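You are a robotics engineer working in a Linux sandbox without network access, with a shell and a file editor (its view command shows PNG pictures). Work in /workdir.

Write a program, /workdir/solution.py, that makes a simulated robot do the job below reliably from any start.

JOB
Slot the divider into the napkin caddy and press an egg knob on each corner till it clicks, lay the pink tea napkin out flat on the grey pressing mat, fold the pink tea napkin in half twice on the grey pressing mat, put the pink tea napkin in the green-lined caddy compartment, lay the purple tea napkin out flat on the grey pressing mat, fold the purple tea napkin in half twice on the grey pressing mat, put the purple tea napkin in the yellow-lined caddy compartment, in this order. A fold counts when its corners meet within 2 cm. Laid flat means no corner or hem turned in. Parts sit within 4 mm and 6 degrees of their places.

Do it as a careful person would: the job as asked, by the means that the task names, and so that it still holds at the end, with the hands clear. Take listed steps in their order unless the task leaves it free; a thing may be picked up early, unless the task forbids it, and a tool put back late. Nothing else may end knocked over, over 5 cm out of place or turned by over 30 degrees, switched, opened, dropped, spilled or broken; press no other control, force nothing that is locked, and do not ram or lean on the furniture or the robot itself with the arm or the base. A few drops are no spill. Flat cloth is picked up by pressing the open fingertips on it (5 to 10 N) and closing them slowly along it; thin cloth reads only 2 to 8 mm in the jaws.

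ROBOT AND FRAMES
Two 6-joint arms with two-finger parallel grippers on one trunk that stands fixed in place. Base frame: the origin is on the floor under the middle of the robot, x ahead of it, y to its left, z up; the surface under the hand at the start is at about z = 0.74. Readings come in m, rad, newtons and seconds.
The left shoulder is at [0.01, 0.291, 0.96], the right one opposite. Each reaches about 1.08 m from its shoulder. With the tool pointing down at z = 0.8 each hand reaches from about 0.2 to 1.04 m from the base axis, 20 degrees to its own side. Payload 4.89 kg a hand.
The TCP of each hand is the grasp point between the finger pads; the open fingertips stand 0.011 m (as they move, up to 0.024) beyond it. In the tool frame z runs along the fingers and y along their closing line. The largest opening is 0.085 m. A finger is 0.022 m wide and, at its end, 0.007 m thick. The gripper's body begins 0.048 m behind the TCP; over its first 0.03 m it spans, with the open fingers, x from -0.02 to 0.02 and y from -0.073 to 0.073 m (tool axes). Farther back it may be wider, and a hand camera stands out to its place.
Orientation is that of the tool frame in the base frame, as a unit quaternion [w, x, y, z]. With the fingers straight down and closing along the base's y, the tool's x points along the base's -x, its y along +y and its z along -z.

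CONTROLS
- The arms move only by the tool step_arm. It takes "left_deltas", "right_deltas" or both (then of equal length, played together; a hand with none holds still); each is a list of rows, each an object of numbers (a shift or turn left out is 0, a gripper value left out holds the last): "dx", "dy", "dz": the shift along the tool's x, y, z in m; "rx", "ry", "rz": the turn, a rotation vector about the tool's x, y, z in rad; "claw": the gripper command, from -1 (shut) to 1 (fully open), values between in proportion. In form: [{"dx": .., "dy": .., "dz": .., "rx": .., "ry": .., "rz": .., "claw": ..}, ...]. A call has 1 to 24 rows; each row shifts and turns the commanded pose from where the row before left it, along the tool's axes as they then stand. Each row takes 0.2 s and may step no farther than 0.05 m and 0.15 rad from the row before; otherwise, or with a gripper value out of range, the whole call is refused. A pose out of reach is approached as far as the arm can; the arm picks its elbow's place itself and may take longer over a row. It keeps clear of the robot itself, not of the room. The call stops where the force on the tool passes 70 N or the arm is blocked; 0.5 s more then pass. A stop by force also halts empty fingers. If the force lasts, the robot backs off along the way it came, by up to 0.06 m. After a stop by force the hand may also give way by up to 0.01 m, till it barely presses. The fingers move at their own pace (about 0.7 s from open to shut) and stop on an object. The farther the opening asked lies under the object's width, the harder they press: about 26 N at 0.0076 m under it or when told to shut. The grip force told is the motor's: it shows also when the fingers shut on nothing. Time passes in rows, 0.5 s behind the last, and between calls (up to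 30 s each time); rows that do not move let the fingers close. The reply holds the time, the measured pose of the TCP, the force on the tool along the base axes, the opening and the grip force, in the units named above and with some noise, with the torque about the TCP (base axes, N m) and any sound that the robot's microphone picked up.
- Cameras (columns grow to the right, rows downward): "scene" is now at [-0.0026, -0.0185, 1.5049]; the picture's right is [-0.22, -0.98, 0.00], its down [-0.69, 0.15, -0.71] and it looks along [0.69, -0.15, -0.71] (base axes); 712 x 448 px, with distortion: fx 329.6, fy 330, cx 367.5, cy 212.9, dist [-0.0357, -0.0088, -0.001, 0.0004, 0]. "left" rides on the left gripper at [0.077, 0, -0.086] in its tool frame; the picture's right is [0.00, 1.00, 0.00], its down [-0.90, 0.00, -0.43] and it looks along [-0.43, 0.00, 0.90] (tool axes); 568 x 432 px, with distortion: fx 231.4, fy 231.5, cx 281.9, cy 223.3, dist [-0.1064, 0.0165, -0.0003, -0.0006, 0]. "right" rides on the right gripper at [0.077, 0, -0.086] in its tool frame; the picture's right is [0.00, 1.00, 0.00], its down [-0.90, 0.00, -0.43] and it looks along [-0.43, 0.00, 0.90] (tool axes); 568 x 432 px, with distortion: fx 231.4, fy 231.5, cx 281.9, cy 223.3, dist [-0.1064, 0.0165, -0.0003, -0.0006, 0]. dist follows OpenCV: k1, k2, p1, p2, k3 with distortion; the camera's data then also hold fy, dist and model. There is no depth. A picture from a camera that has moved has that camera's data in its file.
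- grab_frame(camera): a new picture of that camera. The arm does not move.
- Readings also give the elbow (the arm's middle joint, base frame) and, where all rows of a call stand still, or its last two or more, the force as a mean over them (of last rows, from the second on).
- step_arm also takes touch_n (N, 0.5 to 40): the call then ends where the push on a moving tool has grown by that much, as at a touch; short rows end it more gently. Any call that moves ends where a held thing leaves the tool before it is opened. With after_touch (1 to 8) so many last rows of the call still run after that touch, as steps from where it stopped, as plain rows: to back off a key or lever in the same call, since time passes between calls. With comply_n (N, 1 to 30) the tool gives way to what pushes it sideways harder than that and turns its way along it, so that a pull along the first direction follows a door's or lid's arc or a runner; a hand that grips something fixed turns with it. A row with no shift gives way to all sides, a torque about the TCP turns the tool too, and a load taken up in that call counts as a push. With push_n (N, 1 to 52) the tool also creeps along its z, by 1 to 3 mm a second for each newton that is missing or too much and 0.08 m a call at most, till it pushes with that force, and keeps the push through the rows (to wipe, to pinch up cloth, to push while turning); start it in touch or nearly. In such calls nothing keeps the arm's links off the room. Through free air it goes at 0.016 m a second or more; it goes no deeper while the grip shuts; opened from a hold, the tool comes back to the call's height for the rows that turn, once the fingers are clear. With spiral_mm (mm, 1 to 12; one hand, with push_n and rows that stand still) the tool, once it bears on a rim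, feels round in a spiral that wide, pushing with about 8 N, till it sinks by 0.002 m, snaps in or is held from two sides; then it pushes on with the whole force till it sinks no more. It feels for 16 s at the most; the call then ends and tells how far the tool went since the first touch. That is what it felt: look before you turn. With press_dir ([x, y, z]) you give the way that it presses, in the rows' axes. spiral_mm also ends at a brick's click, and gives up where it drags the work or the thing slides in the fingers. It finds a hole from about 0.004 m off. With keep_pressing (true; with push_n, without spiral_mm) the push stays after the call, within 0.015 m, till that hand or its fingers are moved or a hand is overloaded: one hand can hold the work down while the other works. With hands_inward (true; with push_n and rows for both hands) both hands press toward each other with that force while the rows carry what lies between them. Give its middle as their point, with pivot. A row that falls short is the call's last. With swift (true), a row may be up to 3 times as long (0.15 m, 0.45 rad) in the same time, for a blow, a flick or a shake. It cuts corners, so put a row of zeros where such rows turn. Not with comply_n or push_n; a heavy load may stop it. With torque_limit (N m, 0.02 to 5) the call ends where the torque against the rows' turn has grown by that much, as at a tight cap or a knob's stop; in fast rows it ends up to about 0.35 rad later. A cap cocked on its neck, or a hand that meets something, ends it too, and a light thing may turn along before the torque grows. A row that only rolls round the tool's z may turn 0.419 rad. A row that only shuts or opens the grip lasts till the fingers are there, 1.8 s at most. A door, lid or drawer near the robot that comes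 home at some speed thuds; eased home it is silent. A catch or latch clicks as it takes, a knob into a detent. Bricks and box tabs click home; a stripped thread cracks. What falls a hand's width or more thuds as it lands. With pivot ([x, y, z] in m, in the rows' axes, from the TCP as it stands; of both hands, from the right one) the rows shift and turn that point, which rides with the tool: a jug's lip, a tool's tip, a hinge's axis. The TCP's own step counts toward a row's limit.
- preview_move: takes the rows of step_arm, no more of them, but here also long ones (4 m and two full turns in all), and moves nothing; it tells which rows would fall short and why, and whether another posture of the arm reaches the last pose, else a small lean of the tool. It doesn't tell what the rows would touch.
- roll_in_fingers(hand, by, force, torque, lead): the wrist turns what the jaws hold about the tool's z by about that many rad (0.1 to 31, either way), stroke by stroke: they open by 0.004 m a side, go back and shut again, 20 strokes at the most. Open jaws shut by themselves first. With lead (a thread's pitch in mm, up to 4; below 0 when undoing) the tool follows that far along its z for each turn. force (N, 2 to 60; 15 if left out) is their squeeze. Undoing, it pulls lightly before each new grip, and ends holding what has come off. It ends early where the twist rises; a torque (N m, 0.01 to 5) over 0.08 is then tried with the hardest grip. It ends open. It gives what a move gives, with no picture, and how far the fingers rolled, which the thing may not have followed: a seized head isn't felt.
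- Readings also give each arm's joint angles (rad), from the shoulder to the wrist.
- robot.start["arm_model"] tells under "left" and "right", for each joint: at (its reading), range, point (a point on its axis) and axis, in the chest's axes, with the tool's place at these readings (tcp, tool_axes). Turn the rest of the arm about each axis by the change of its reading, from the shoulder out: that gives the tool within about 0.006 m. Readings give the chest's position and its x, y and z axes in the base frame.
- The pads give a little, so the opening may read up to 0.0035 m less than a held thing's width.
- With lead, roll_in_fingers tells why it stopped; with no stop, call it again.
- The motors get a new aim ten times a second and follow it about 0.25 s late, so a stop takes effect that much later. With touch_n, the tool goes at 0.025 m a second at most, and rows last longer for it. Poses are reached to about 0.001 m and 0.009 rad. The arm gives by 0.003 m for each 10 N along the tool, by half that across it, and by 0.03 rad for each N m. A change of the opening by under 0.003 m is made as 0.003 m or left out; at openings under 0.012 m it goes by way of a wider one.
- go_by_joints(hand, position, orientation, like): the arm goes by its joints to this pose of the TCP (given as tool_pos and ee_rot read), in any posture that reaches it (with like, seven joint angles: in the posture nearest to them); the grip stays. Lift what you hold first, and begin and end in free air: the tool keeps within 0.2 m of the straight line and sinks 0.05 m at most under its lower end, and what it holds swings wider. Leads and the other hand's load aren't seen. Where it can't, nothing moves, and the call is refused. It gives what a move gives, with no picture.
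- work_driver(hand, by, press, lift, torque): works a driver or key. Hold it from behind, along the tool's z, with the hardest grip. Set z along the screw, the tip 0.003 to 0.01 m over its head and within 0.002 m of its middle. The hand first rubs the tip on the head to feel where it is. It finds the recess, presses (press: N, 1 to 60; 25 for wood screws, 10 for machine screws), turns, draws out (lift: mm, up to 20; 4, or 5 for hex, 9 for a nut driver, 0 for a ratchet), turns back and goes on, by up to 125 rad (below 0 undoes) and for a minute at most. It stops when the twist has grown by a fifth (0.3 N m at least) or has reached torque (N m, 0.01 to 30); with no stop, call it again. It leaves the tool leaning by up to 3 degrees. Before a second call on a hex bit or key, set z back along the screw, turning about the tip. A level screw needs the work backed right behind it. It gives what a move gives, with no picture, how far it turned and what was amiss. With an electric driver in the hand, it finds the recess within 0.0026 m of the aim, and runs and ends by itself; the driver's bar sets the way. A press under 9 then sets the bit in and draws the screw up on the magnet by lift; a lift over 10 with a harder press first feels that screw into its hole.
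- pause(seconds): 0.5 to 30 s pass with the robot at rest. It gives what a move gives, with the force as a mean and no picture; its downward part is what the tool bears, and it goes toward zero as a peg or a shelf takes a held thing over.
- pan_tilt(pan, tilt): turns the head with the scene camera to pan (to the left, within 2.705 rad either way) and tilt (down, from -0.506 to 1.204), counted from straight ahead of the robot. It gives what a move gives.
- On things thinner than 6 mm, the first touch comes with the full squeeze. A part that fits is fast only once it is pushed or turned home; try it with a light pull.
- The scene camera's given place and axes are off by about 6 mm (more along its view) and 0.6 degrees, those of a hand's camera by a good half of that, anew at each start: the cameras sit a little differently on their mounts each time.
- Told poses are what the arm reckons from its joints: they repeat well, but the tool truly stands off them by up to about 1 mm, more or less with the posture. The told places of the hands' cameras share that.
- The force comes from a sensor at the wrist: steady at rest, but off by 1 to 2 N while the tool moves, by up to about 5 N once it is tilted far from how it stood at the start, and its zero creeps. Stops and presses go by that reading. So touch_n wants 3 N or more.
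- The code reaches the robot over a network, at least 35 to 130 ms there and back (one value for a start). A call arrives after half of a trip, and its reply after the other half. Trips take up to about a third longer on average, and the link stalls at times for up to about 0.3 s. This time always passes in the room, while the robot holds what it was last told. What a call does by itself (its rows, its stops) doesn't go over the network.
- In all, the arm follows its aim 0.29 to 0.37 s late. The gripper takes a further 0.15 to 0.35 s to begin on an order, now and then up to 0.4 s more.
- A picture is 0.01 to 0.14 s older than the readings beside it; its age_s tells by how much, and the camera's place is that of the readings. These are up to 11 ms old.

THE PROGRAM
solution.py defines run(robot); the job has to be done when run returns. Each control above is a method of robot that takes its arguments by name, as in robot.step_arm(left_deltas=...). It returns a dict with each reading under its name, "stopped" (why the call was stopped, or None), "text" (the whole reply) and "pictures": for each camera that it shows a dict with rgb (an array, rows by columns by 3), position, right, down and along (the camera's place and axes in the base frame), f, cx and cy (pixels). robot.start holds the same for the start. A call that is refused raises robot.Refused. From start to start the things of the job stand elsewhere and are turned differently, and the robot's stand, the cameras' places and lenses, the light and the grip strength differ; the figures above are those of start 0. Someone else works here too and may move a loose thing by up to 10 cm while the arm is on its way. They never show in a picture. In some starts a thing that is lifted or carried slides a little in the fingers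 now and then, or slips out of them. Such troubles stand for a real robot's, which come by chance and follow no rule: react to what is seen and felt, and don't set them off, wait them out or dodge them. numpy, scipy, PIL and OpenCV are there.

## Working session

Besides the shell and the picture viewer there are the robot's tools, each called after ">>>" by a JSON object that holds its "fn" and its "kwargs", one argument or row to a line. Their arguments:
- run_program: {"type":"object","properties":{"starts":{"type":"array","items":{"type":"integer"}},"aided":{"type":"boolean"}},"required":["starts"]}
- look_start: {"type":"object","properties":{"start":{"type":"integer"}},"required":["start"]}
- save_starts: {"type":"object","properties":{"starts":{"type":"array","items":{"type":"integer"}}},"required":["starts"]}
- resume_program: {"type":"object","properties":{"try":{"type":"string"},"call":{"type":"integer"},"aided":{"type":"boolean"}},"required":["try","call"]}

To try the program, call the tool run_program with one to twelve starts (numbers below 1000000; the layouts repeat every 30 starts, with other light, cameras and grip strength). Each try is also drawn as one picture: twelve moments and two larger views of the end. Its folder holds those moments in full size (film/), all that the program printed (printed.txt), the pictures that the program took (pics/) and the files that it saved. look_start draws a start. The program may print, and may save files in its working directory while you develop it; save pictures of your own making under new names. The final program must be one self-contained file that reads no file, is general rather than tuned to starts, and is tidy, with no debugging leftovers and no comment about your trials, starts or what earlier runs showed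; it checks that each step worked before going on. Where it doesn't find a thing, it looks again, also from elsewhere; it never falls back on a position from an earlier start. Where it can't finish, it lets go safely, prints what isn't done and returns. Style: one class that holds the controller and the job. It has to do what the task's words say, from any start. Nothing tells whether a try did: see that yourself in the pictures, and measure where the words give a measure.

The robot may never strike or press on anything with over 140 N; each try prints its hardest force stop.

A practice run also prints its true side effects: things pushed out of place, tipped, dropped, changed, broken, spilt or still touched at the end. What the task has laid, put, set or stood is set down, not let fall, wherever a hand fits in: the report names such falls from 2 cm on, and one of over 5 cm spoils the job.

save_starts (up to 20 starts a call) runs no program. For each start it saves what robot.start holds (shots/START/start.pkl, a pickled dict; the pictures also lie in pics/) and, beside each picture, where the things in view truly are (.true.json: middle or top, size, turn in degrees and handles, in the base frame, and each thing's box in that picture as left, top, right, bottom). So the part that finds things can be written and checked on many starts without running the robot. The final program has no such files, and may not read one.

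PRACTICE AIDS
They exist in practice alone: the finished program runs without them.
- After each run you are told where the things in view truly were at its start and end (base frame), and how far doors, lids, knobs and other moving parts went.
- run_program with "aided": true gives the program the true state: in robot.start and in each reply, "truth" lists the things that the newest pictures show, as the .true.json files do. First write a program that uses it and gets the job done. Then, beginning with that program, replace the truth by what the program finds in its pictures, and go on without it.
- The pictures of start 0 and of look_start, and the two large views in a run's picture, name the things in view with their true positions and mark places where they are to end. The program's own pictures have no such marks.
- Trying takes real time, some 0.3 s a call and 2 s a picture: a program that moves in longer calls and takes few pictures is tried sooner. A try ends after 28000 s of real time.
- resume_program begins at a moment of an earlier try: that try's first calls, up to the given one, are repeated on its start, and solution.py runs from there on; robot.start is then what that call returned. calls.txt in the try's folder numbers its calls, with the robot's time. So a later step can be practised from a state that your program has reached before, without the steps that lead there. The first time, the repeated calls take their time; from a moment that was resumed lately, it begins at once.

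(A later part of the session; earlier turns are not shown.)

```bash
cd /workdir && wc -l src/*.py
```

```text
   89 src/00_head.py
  192 src/10_motion.py
  213 src/20_camera.py
  122 src/30_survey.py
  250 src/40_assembly.py
  255 src/50_cloth.py
  142 src/60_flatten.py
   74 src/70_fold.py
    3 src/99_run.py
 1340 total
```

```bash
cd /workdir && cat src/00_head.py src/10_motion.py src/20_camera.py
```

```text
"""Assemble the napkin caddy, then flatten, fold and stow two tea napkins.

A hand's pose is (x, y, z, yaw, lean, roll): yaw turns the downward tool about
the vertical, lean tips the fingers away from the camera's side, and roll tips
them along their closing line. A frame is (x, y, yaw) on the table.
"""
from collections import namedtuple
from functools import partial
from itertools import chain

import cv2
import numpy as np
from scipy.optimize import least_squares
from scipy.spatial.transform import Rotation

HANDS = ("left", "right")
SIDE = {"left": 1.0, "right": -1.0}
SQUARE = np.array([[1.0, 1], [1, -1], [-1, -1], [-1, 1]])

# Arm and gripper geometry (m).
SHOULDER = (0.06, 0.42, 0.96)
ARM_SPAN, ARM_OFFSET, WRIST_LINK, TOOL_LENGTH, FLANGE = 0.809, 0.134, 0.1, 0.242, 0.14
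WRIST_GAP = 0.094  # between the axes of the two wrists
WALL_GAPS = (0.05, 0.058, 0.072)  # from the wall to the camera, the flange and the wrist
HAND_CAMERA = np.array([0.077, 0.0, -0.086])
MOUNT_WEIGHTS = (300, 300, 200, 400, 400, 400)  # how firmly a camera is taken to sit as it is told to
JAW, FINGER_HALF, FINGER_THICK = 0.085, 0.011, 0.007
OPEN_TIP, TIP = 0.011, 0.0245  # the fingertips beyond the TCP, open and shut
FINGER_LINK, FINGER_INSET = 0.05715, 0.0935  # a finger swings on this link, shut at this share of it inward

# The things of the job (m).
TABLE_Z, MAT_Z, MAT_HALF = 0.740, 0.745, 0.19
RIM_Z, LINING_Z, PEG_Z = 0.773, 0.748, 0.7765
CADDY_HALF = (0.206, 0.098)
PEG = (0.196, 0.085)
COMPARTMENT = 0.096
DIVIDER_HALF, DIVIDER_THICK, DIVIDER_Z, DIVIDER_TOP = 0.098, 0.010, 0.772, 0.797
SLOT_RISE = 0.007  # from the mat up to the slots' floor
EGG_Z, EGG_RISE = 0.760, 0.028  # an egg's middle on the mat, and from there up to a peg
EGG_HOLD = 0.015  # the TCP above a held egg's middle
NAPKIN = 0.297
LEDGE = 0.008  # how far the lower layer is to show beyond the upper one after the first fold

# How the jaws work on cloth, along a normal through a point: their first and last opening, the inner
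# finger's place (None if both fingers move alike), how much lower the outer one stands, and the push.
Stroke = namedtuple("Stroke", "first last anchor step force")
HEAP_PLOUGH = Stroke(0.040, 0.0, -0.034, 0.0022, 10.0)
HEM_PLOUGH = Stroke(0.036, 0.0, -0.030, 0.0014, 10.0)
SPINE_PLOUGH = Stroke(0.036, 0.0, -0.031, 0.0030, 10.0)
PINCH = Stroke(0.030, 0.0, None, 0.0, 8.0)
LEAST_OPENING = 0.0125  # under which the jaws do not move in small steps
COMB = (-0.0004, 7.0)
LAY_INSET = 0.022
CREST_TILT = 0.0
STOW_TILT = 0.0
NUDGE_FORCE = 4.0
# How the left and the right hand may lean away from each other, the best first.
LEANS = ((0, 0), (0.15, 0.15), (0.27, 0.27), (0.36, 0.36), (0.1, 0.45), (0.45, 0.1),
         (-0.15, 0), (0, -0.15), (-0.3, 0), (0, -0.3))

# Colours as (tint, warmth) against the mat's grey: least and most of each.
COLOURS = {
    "wood": ((-0.32, -0.07), (0.22, 0.70)),
    "grey": ((-0.12, 0.12), (-0.25, 0.18)),
    "green": ((-1.30, -0.45), (-0.20, 0.50)),
    "yellow": ((-1.50, -0.42), (0.62, 2.00)),
    "brown": ((-0.10, 0.25), (0.36, 1.30)),
    "blue": ((-0.40, 0.08), (-1.30, -0.32)),
}


class Job:
    """The controller and the job."""

    class Stuck(Exception):
        """A step cannot be finished."""

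    def __init__(self, robot):
        self.robot = robot
        self.reading = robot.start
        self.aim, self.pose = {}, {}
        for hand in HANDS:
            self.pose[hand] = np.zeros(6)
            self.resync(hand)
        self.mount = {camera: np.zeros(6) for camera in ("scene",) + HANDS}
        self.grey = {camera: np.array([0.05, 0.15]) for camera in self.mount}
        self.heard = set()
        self.table = self.mat = self.caddy = None

    # ------------------------------------------------------------ geometry

    @staticmethod
    def wrap(angle, period=2 * np.pi):
        return (angle + period / 2) % period - period / 2

    @staticmethod
    def heading(angle):
        return np.array([np.cos(angle), np.sin(angle)])

    @staticmethod
    def bearing(vector):
        return float(np.arctan2(vector[1], vector[0]))

    @staticmethod
    def unit(vector):
        return vector / max(np.linalg.norm(vector), 1e-9)

    @staticmethod
    def across(vector):
        return np.array([-vector[1], vector[0]])

    @staticmethod
    def rotation(yaw, lean, roll=0.0):
        return Rotation.from_euler("ZXY", [yaw, roll, np.pi - lean])

    @staticmethod
    def posed(place, z, yaw, lean=0.0, roll=0.0):
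        return np.array([place[0], place[1], z, yaw, lean, roll])

    @staticmethod
    def raised(pose, dz):
        return pose + [0, 0, dz, 0, 0, 0]

    def placed(self, frame, points):
        """Points given in a frame (x, y, yaw) on the table, in the base frame."""
        points = np.array(points, float)
        along = self.heading(frame[2])
        points[..., :2] = frame[:2] + points[..., :1] * along + points[..., 1:2] * self.across(along)
        return points

    def outward(self, hand, point):
        """Bearing of the arm's plane when the hand stands over a point."""
        offset = np.asarray(point[:2]) - [SHOULDER[0], SIDE[hand] * SHOULDER[1]]
        return self.bearing(offset) + SIDE[hand] * np.arcsin(min(ARM_OFFSET / np.linalg.norm(offset), 1.0))

    def skeleton(self, hand, pose):
        """Where the camera, the flange and the wrist's three joints are in a pose."""
        rotation = self.rotation(*pose[3:])
        camera, flange, wrist = pose[:3] + rotation.apply([HAND_CAMERA, [0, 0, -FLANGE], [0, 0, -TOOL_LENGTH]])
        normal = np.append(self.across(self.heading(self.outward(hand, wrist))), 0.0)
        bend = wrist - WRIST_LINK * self.unit(np.cross(flange - wrist, normal))
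        return np.array([camera, flange, wrist, bend, bend + SIDE[hand] * ARM_OFFSET * normal])

    def reachable(self, hand, pose):
        """Whether the arm can take a pose and stays clear of the wall behind the table."""
        joints = self.skeleton(hand, pose)
        if self.table is not None and np.max(joints[:3, 0] + WALL_GAPS) > self.table[:, 0].max():
            return False
        span = np.linalg.norm(joints[-1] - np.array(SHOULDER) * [1, SIDE[hand], 1])
        return span < ARM_SPAN and abs(pose[3] - self.outward(hand, joints[2])) < 2.9

    def apart(self, poses):
        """Whether the two wrists keep clear of each other in these poses."""
        if len(poses) < 2:
            return True
        left, right = (np.vstack([joints[:1], *np.linspace(joints[1:-1], joints[2:], 6)])
                       for joints in (self.skeleton(hand, poses[hand]) for hand in HANDS))
        return np.linalg.norm(left[:, None] - right, axis=2).min() > WRIST_GAP

    def within_reach(self, hand, pose):
        """The pose, drawn toward the shoulder as far as it needs."""
        pose = np.array(pose, float)
        for _ in range(25):
            pose[3] = np.clip(pose[3], *(self.outward(hand, self.skeleton(hand, pose)[2]) + [-2.88, 2.88]))
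            if self.reachable(hand, pose):
                break
            pose[:2] -= 0.01 * self.heading(self.outward(hand, pose))
        return pose

    # -------------------------------------------------------------- motion

    def measured(self, hand):
        w, x, y, z = self.reading[hand + "_ee_rot"]
        return np.array(self.reading[hand + "_tool_pos"]), Rotation.from_quat([x, y, z, w])

    def height(self, hand):
        return self.reading[hand + "_tool_pos"][2]

    def opening(self, hand):
        return self.reading[hand + "_opening"]

    def resync(self, hand):
        """Take the commanded pose to be the measured one."""
        position, rotation = self.aim[hand] = self.measured(hand)
        closing, tool = rotation.apply([[0, 1.0, 0], [0, 0, 1.0]])
        yaw = self.bearing(closing) - np.pi / 2
        yaw = self.pose[hand][3] + self.wrap(yaw - self.pose[hand][3])
        roll = np.arcsin(closing[2])
        lean = np.arctan2(tool[:2] @ self.heading(yaw), -tool[2] / np.cos(roll))
        self.pose[hand] = np.array([*position, yaw, lean, roll])

    def move(self, paths, jaws=None, step=0.048, rest=0, **options):
        """Take each hand through its poses, in step with the other, with one opening of the jaws
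        for all of them or one for each; True if all rows ran."""
        paths = {hand: np.vstack([self.pose[hand], path]) for hand, path in paths.items()}
        legs = np.array([np.diff(path, axis=0) for path in paths.values()])
        counts = np.maximum(np.linalg.norm(legs[..., :3], axis=2) / step,
                            np.linalg.norm(legs[..., 3:], axis=2) / 0.135).max(axis=0)
        counts = np.maximum(np.ceil(counts - 1e-6), 1).astype(int)
        stations = {}
        for hand, path in paths.items():
            parts = [np.linspace(a, b, n + 1)[1:] for a, b, n in zip(path, path[1:], counts)]
            stations[hand] = np.vstack(parts + [path[-1]] * rest)
        counts[-1] += rest
        widths = np.repeat(np.broadcast_to(jaws, len(counts)), counts)
        for part in (slice(first, first + 24) for first in range(0, counts.sum(), 24)):
            if not self.play({hand: rows[part] for hand, rows in stations.items()}, widths[part], options):
                return False
        return True

    def rows(self, start, poses):
        """The rows that lead a tool from a position and rotation through poses."""
        rows = []
        for pose in poses:
            (position, rotation), start = start, (pose[:3], self.rotation(*pose[3:]))
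            shift = rotation.inv().apply(pose[:3] - position)
            turn = (rotation.inv() * start[1]).as_rotvec()
            rows.append(dict(zip(("dx", "dy", "dz", "rx", "ry", "rz"), map(float, [*shift, *turn]))))
        return rows

    def play(self, stations, widths, options):
        """One step_arm call with a row for each station."""
        deltas = {}
        grips = [{} if width is None else {"claw": float(np.clip(2 * width / JAW - 1, -1, 1))} for width in widths]
        for hand, poses in stations.items():
            deltas[hand + "_deltas"] = [dict(row, **grip) for row, grip in zip(self.rows(self.aim[hand], poses), grips)]
            self.pose[hand] = np.array(poses[-1])
            self.aim[hand] = (poses[-1][:3], self.rotation(*poses[-1][3:]))
        self.reading = self.robot.step_arm(**deltas, **options)
        self.heard.update(sound for sound in ("snap",) if sound in self.reading["text"])
        whole = not self.reading["stopped"] and "out of reach" not in self.reading["text"]
        for hand in stations:
            astray = np.linalg.norm(self.measured(hand)[0] - self.aim[hand][0]) > 0.004
            free = np.linalg.norm(self.reading[hand + "_ft_force"]) < 5.0
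            if not whole or (astray and free):
                self.resync(hand)
        return whole

    def arrive(self, hand, pose, jaws=None):
        """Go to a pose and take out what the readings show to be left over."""
        pose = np.array(pose, float)
        self.move({hand: [pose]}, jaws, rest=1)
        for _ in range(3):
            position, rotation = self.measured(hand)
            turn = (rotation.inv() * self.rotation(*pose[3:])).magnitude()
            if np.linalg.norm(position[:2] - pose[:2]) < 0.0005 and turn < 0.007:
                break
            self.aim[hand] = ((position + pose[:3]) / 2, rotation)
            self.move({hand: [pose]}, rest=1)

    def shifted(self, hand, dz):
        return self.raised(self.pose[hand], dz)

    def set_jaws(self, hands, width):
        self.move({hand: [self.pose[hand]] for hand in hands}, width)

    def routes(self, goals, clearance):
        """Ways to poses over a height that clears everything on the table. Two hands that are to
        work close together take their attitudes first and then close in."""
        apart = goals["left"][:2] - goals["right"][:2] if len(goals) > 1 else np.ones(2)
        paths = {}
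        for hand, goal in goals.items():
            start, over = self.pose[hand].copy(), np.array(goal, float)
            start[2], over[2] = max(start[2], clearance), max(over[2], clearance)
            wide = over + SIDE[hand] * np.append(0.05 * self.unit(apart) + [0, 0.12], np.zeros(4))
            stops = (start, wide, over) if np.linalg.norm(apart) < 0.35 else (start, over)
            paths[hand] = [self.within_reach(hand, stop) for stop in stops] + [goal]
        return paths

    def travel(self, goals, jaws=None, clearance=0.90):
        return self.move(self.routes(goals, clearance), jaws, rest=1)

    def parking(self, hand):
        return self.posed((0.46, SIDE[hand] * 0.56), 1.08, 0.0)

    def park(self, hands=HANDS):
        away = {hand: self.parking(hand) for hand in hands
                if np.linalg.norm(self.pose[hand] - self.parking(hand)) > 0.02}
        if away:
            self.travel(away)

    # ------------------------------------------------------------- cameras

    def shoot(self, camera):
        picture = dict(self.robot.grab_frame(camera=camera)["pictures"][camera], name=camera)
        if camera in HANDS:
            picture.update(jaws=self.opening(camera), tool=self.measured(camera))
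        return picture

    def viewpoint(self, hand, target, height, yaw):
        """A pose from which the hand's camera sees a point clear of the fingers."""
        for back in np.arange(0.0, 0.5, 0.01):
            offset = back * self.heading(self.outward(hand, target))
            lean = np.arctan2(offset @ self.heading(yaw), height) - 0.14
            lens = np.append(np.asarray(target[:2]) - offset, MAT_Z + height)
            pose = np.array([*(lens - self.rotation(yaw, lean).apply(HAND_CAMERA)), yaw, lean, 0.0])
            if self.reachable(hand, pose):
                break
        return pose

    def look(self, hand, target, height, yaw):
        empty = self.reading[hand + "_gripper_force"] < 1.0
        self.travel({hand: self.viewpoint(hand, target, height, yaw)}, JAW if empty else None, 0.86)
        return self.shoot(hand)

    def lens(self, picture):
        """The camera's place and axes (rows: right, down, along), with its mount's error taken out."""
        axes = np.array([picture["right"], picture["down"], picture["along"]])
        error = self.mount[picture["name"]]
        return picture["position"] + error[:3] @ axes, Rotation.from_rotvec(error[3:]).as_matrix() @ axes

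    def project(self, picture, points):
        """Pixels of points in the base frame; those outside the lens's field get (-1, -1)."""
        position, axes = self.lens(picture)
        local = (np.asarray(points) - position) @ axes.T
        x, y = (local[..., i] / np.maximum(local[..., 2], 1e-3) for i in (0, 1))
        k1, k2, p1, p2, k3 = picture["dist"]
        r2 = x * x + y * y
        gain = 1 + r2 * (k1 + r2 * (k2 + r2 * k3))
        u = picture["f"] * (x * gain + 2 * p1 * x * y + p2 * (r2 + 2 * x * x)) + picture["cx"]
        v = picture["fy"] * (y * gain + 2 * p2 * x * y + p1 * (r2 + 2 * y * y)) + picture["cy"]
        return np.where((r2 < 3.2)[..., None], np.stack([u, v], axis=-1), -1.0)

    def rays(self, picture, pixels):
        matrix = np.array([[picture["f"], 0, picture["cx"]], [0, picture["fy"], picture["cy"]], [0, 0, 1.0]])
        flat = cv2.undistortPointsIter(np.reshape(pixels, (-1, 1, 2)).astype(float), matrix,
                                       np.asarray(picture["dist"], float), None, None,
                                       (cv2.TERM_CRITERIA_COUNT, 30, 0))[:, 0]
        return np.column_stack([flat, np.ones(len(flat))]) @ self.lens(picture)[1]

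    def on_plane(self, picture, pixels, z):
        """Where the rays of pixels meet the level z."""
        position, rays = self.lens(picture)[0], self.rays(picture, pixels)
        return (position + rays * ((z - position[2]) / rays[:, 2:]))[:, :2].reshape(np.shape(pixels))

    def sample(self, picture, points):
        """The picture's colours at points of the base frame, and which of them are in view."""
        pixels = self.project(picture, points).astype(np.float32)
        u, v = pixels[..., 0], pixels[..., 1]
        rows, columns = picture["rgb"].shape[:2]
        seen = (u > 1) & (u < columns - 2) & (v > 1) & (v < rows - 2)
        if picture["name"] in HANDS:
            aside, below = np.abs(u - picture["cx"]), v - picture["cy"]
            gap = 1700 * picture["jaws"] / 2 - 8
            seen &= (below < np.maximum(8, 0.75 * (aside - gap - 45))) | ((aside < gap) & (below < 120))
        return cv2.remap(picture["rgb"].astype(np.float32), u, v, cv2.INTER_LINEAR), seen

    def chroma(self, picture, rgb):
        """Tint (green to magenta) and warmth (blue to orange), which shade leaves alone."""
        red, green, blue = np.moveaxis(np.log(rgb + 4.0), -1, 0)
        return np.stack([red + blue - 2 * green, red - blue], axis=-1) - self.grey[picture["name"]]

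    def overhead(self, picture, centre, half, z, cell):
        """The picture redrawn as a map of the level z: rows run along y, columns along x."""
        steps = np.arange(-round(half / cell), round(half / cell) + 1) * cell
        x, y = np.meshgrid(centre[0] + steps, centre[1] + steps)
        rgb, seen = self.sample(picture, np.stack([x, y, np.full_like(x, z)], axis=-1))
        rgb = cv2.GaussianBlur(rgb, (0, 0), 0.8)
        return dict(rgb=rgb, chroma=self.chroma(picture, rgb), seen=seen, cell=cell,
                    xy=np.stack([x, y], axis=-1))

    @staticmethod
    def coloured(view, colour):
        low, high = np.array(COLOURS[colour]).T
        within = np.all((view["chroma"] > low) & (view["chroma"] < high), axis=-1)
        return within & view["seen"] & (view["rgb"].max(axis=-1) > 45)

    @staticmethod
    def inside(view, polygon, margin=0.0):
        """The part of a map that lies in a polygon, grown or shrunk by a margin."""
        mask = np.zeros(view["seen"].shape, np.uint8)
        corners = [np.round((polygon - view["xy"][0, 0]) / view["cell"]).astype(np.int32)]
        cv2.fillPoly(mask, corners, 1)
        if margin:
            cv2.polylines(mask, corners, True, int(margin > 0), max(round(2 * abs(margin) / view["cell"]), 1))
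        return mask > 0

    @staticmethod
    def blobs(view, mask, least, smooth=0.0):
        """Connected patches of at least that area and thicker than smooth, largest first."""
        size = 2 * int(smooth / view["cell"] / 2) + 1
        kernel = cv2.getStructuringElement(cv2.MORPH_ELLIPSE, (size, size))
        mask = cv2.morphologyEx(mask.astype(np.uint8), cv2.MORPH_OPEN, kernel)
        count, labels, stats, _ = cv2.connectedComponentsWithStats(mask)
        areas = stats[:, cv2.CC_STAT_AREA] * view["cell"] ** 2
        return [labels == i for i in sorted(range(1, count), key=lambda i: -areas[i]) if areas[i] >= least]

    @staticmethod
    def hull(points):
        return cv2.convexHull(np.asarray(points, np.float32))[:, 0].astype(float)

    @staticmethod
    def box(points):
        """Middle, half sides (the longer first) and bearing of the smallest box round points."""
        centre, size, angle = cv2.minAreaRect(np.asarray(points, np.float32))
        return np.array(centre), np.sort(size)[::-1] / 2, np.radians(angle + 90 * (size[0] < size[1]))

    # ------------------------------------------------- fitting to outlines

    @staticmethod
    def rectangle(centre, half, low, high, weights):
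        """Edges of a rectangle: ends, outward normal, the level that shows from outside and from
        inside, and the mix of red, green and blue that rises outward across them."""
        edges = []
        for normal in np.array([[1.0, 0], [0, 1], [-1, 0], [0, -1]]):
            middle, run = centre + normal * half, normal[::-1] * np.maximum(np.array(half) - 0.015, 0.003)
            edges.append((middle - run, middle + run, normal, low, high, np.array(weights, float)))
        return edges

    def edge_marks(self, picture, frame, edges, reach):
        """Pixels at which the picture shows the edges of a thing that stands near frame."""
        steps = np.linspace(-reach, reach, 41)
        eye = self.lens(picture)[0][:2] - frame[:2]
        eye = np.array([eye @ self.heading(frame[2]), eye @ self.across(self.heading(frame[2]))])
        marks = []
        for start, end, normal, outer, inner, weights in edges:
            z = outer if (eye - start) @ normal > 0 else inner
            local = np.linspace(start, end, 30)[:, None] + steps[:, None] * normal
            points = self.placed(frame, np.concatenate([local, np.full(local.shape[:2] + (1,), z)], axis=-1))
            rgb, seen = self.sample(picture, points)
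            profile = cv2.GaussianBlur((rgb @ weights).astype(np.float32), (0, 0), 1.5, sigmaY=0.01)
            slope = np.gradient(profile, axis=1)
            rows, peak = np.arange(len(slope)), slope[:, 3:-3].argmax(axis=1) + 3
            left, top, right = (slope[rows, peak + i] for i in (-1, 0, 1))
            rise = profile[rows, np.minimum(peak + 6, 40)] - profile[rows, np.maximum(peak - 6, 0)]
            good = seen.all(axis=1) & (rise > 12) & (top > left) & (top > right)
            part = 0.5 * (left - right) / np.minimum(left - 2 * top + right, -1e-6)
            found = points[rows, peak] + part[:, None] * (points[rows, peak + 1] - points[rows, peak])
            if good.sum() >= 4:
                marks.append((picture, self.project(picture, found[good]), z, normal, start @ normal))
        return marks

    def finger_marks(self, picture):
        """Pixels at which a hand's picture shows the inner edges of its two open fingertips."""
        position, rotation = picture["tool"]
        ys = np.outer([1, -1], picture["jaws"] / 2 + np.linspace(-0.012, 0.012, 81))
        points = position + rotation.apply(np.column_stack([0 * ys.ravel(), ys.ravel(), 0 * ys.ravel() + OPEN_TIP]))
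        light = np.log(self.sample(picture, points.reshape(2, 81, 3))[0].sum(axis=-1) + 12)
        edge = np.gradient(cv2.GaussianBlur(light, (0, 0), 2.0, sigmaY=0.01), axis=1).argmin(axis=1)
        return self.project(picture, points.reshape(2, 81, 3)[[0, 1], edge])

    def off_middle(self, picture, pixels):
        """How far the middle between two pixels, at the fingertips, seems to lie aside of the tool's axis."""
        position, rotation = picture["tool"]
        origin, rays = (rotation.inv().apply(part) for part in (self.lens(picture)[0] - position,
                                                                 self.rays(picture, pixels)))
        return np.mean(origin[1] + rays[:, 1] * (OPEN_TIP - origin[2]) / rays[:, 2])

    def fit(self, pictures, frame, edges, reaches, calibrate=()):
        """Refine a thing's frame, and the mounts of the cameras named, on its edges in pictures.
        Returns the frame and how many marks lie on the edges."""
        def gaps(values):
            for index, camera in enumerate(calibrate):
                self.mount[camera] = values[3 + 6 * index:9 + 6 * index]
            return 1000 * np.concatenate([(self.on_plane(picture, pixels, z) - values[:2])
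                                          @ self.placed(np.array([0, 0, values[2]]), normal) - offset
                                          for picture, pixels, z, normal, offset in marks])

        def misses(values):
            off = gaps(values)
            aside = [4000 * self.off_middle(*pair) for pair in fingers]
            return np.concatenate([off / (1 + (off / (50 * reach)) ** 2) ** 0.25, aside,
                                   values[3:] * np.tile(MOUNT_WEIGHTS, len(calibrate)), 10 * (values[:3] - frame)])

        fingers = [(picture, self.finger_marks(picture)) for picture in pictures if calibrate and "tool" in picture]
        values = np.concatenate([frame] + [self.mount[camera] for camera in calibrate])
        for reach in reaches:
            marks = [mark for picture in pictures for mark in self.edge_marks(picture, values[:3], edges, reach)]
            if not marks:
                return frame, 0
            values = least_squares(misses, values, x_scale=0.01).x
        return values[:3], int(np.sum(np.abs(gaps(values)) < 2.0))

    def round_outline(self, picture, centre, z, radii, weights):
        """Fit an ellipse to the rim of a round thing at the level z, across which a mix of red, green
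        and blue falls. Returns its middle, half axes (the longer first) and bearing, or None."""
        steps = np.linspace(*radii, 40)
        rays = self.heading(np.linspace(0, 2 * np.pi, 48, endpoint=False)).T
        for _ in range(3):
            points = centre + rays[:, None] * steps[:, None]
            rgb, _ = self.sample(picture, np.concatenate([points, np.full((48, 40, 1), z)], axis=-1))
            profile = cv2.GaussianBlur((rgb @ weights).astype(np.float32), (0, 0), 1.5, sigmaY=0.7)
            if np.median(profile[:, 0] - profile[:, -1]) < 8:
                return None
            rim = points[np.arange(48), np.gradient(profile, axis=1).argmin(axis=1)]
            for keep in (42, 36, 36):
                middle, size, angle = cv2.fitEllipse((1000 * rim).astype(np.float32))
                local = self.placed(np.array([0, 0, -np.radians(angle)]), 1000 * rim - middle)
                rim = rim[np.argsort(np.abs(np.linalg.norm(2 * local / size, axis=1) - 1))[:keep]]
            if not np.linalg.norm(np.array(middle) / 1000 - centre) < radii[1]:
                return None
            centre = np.array(middle) / 1000
        return centre, np.sort(size)[::-1] / 2000, np.radians(angle + 90 * (size[0] < size[1]))
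```

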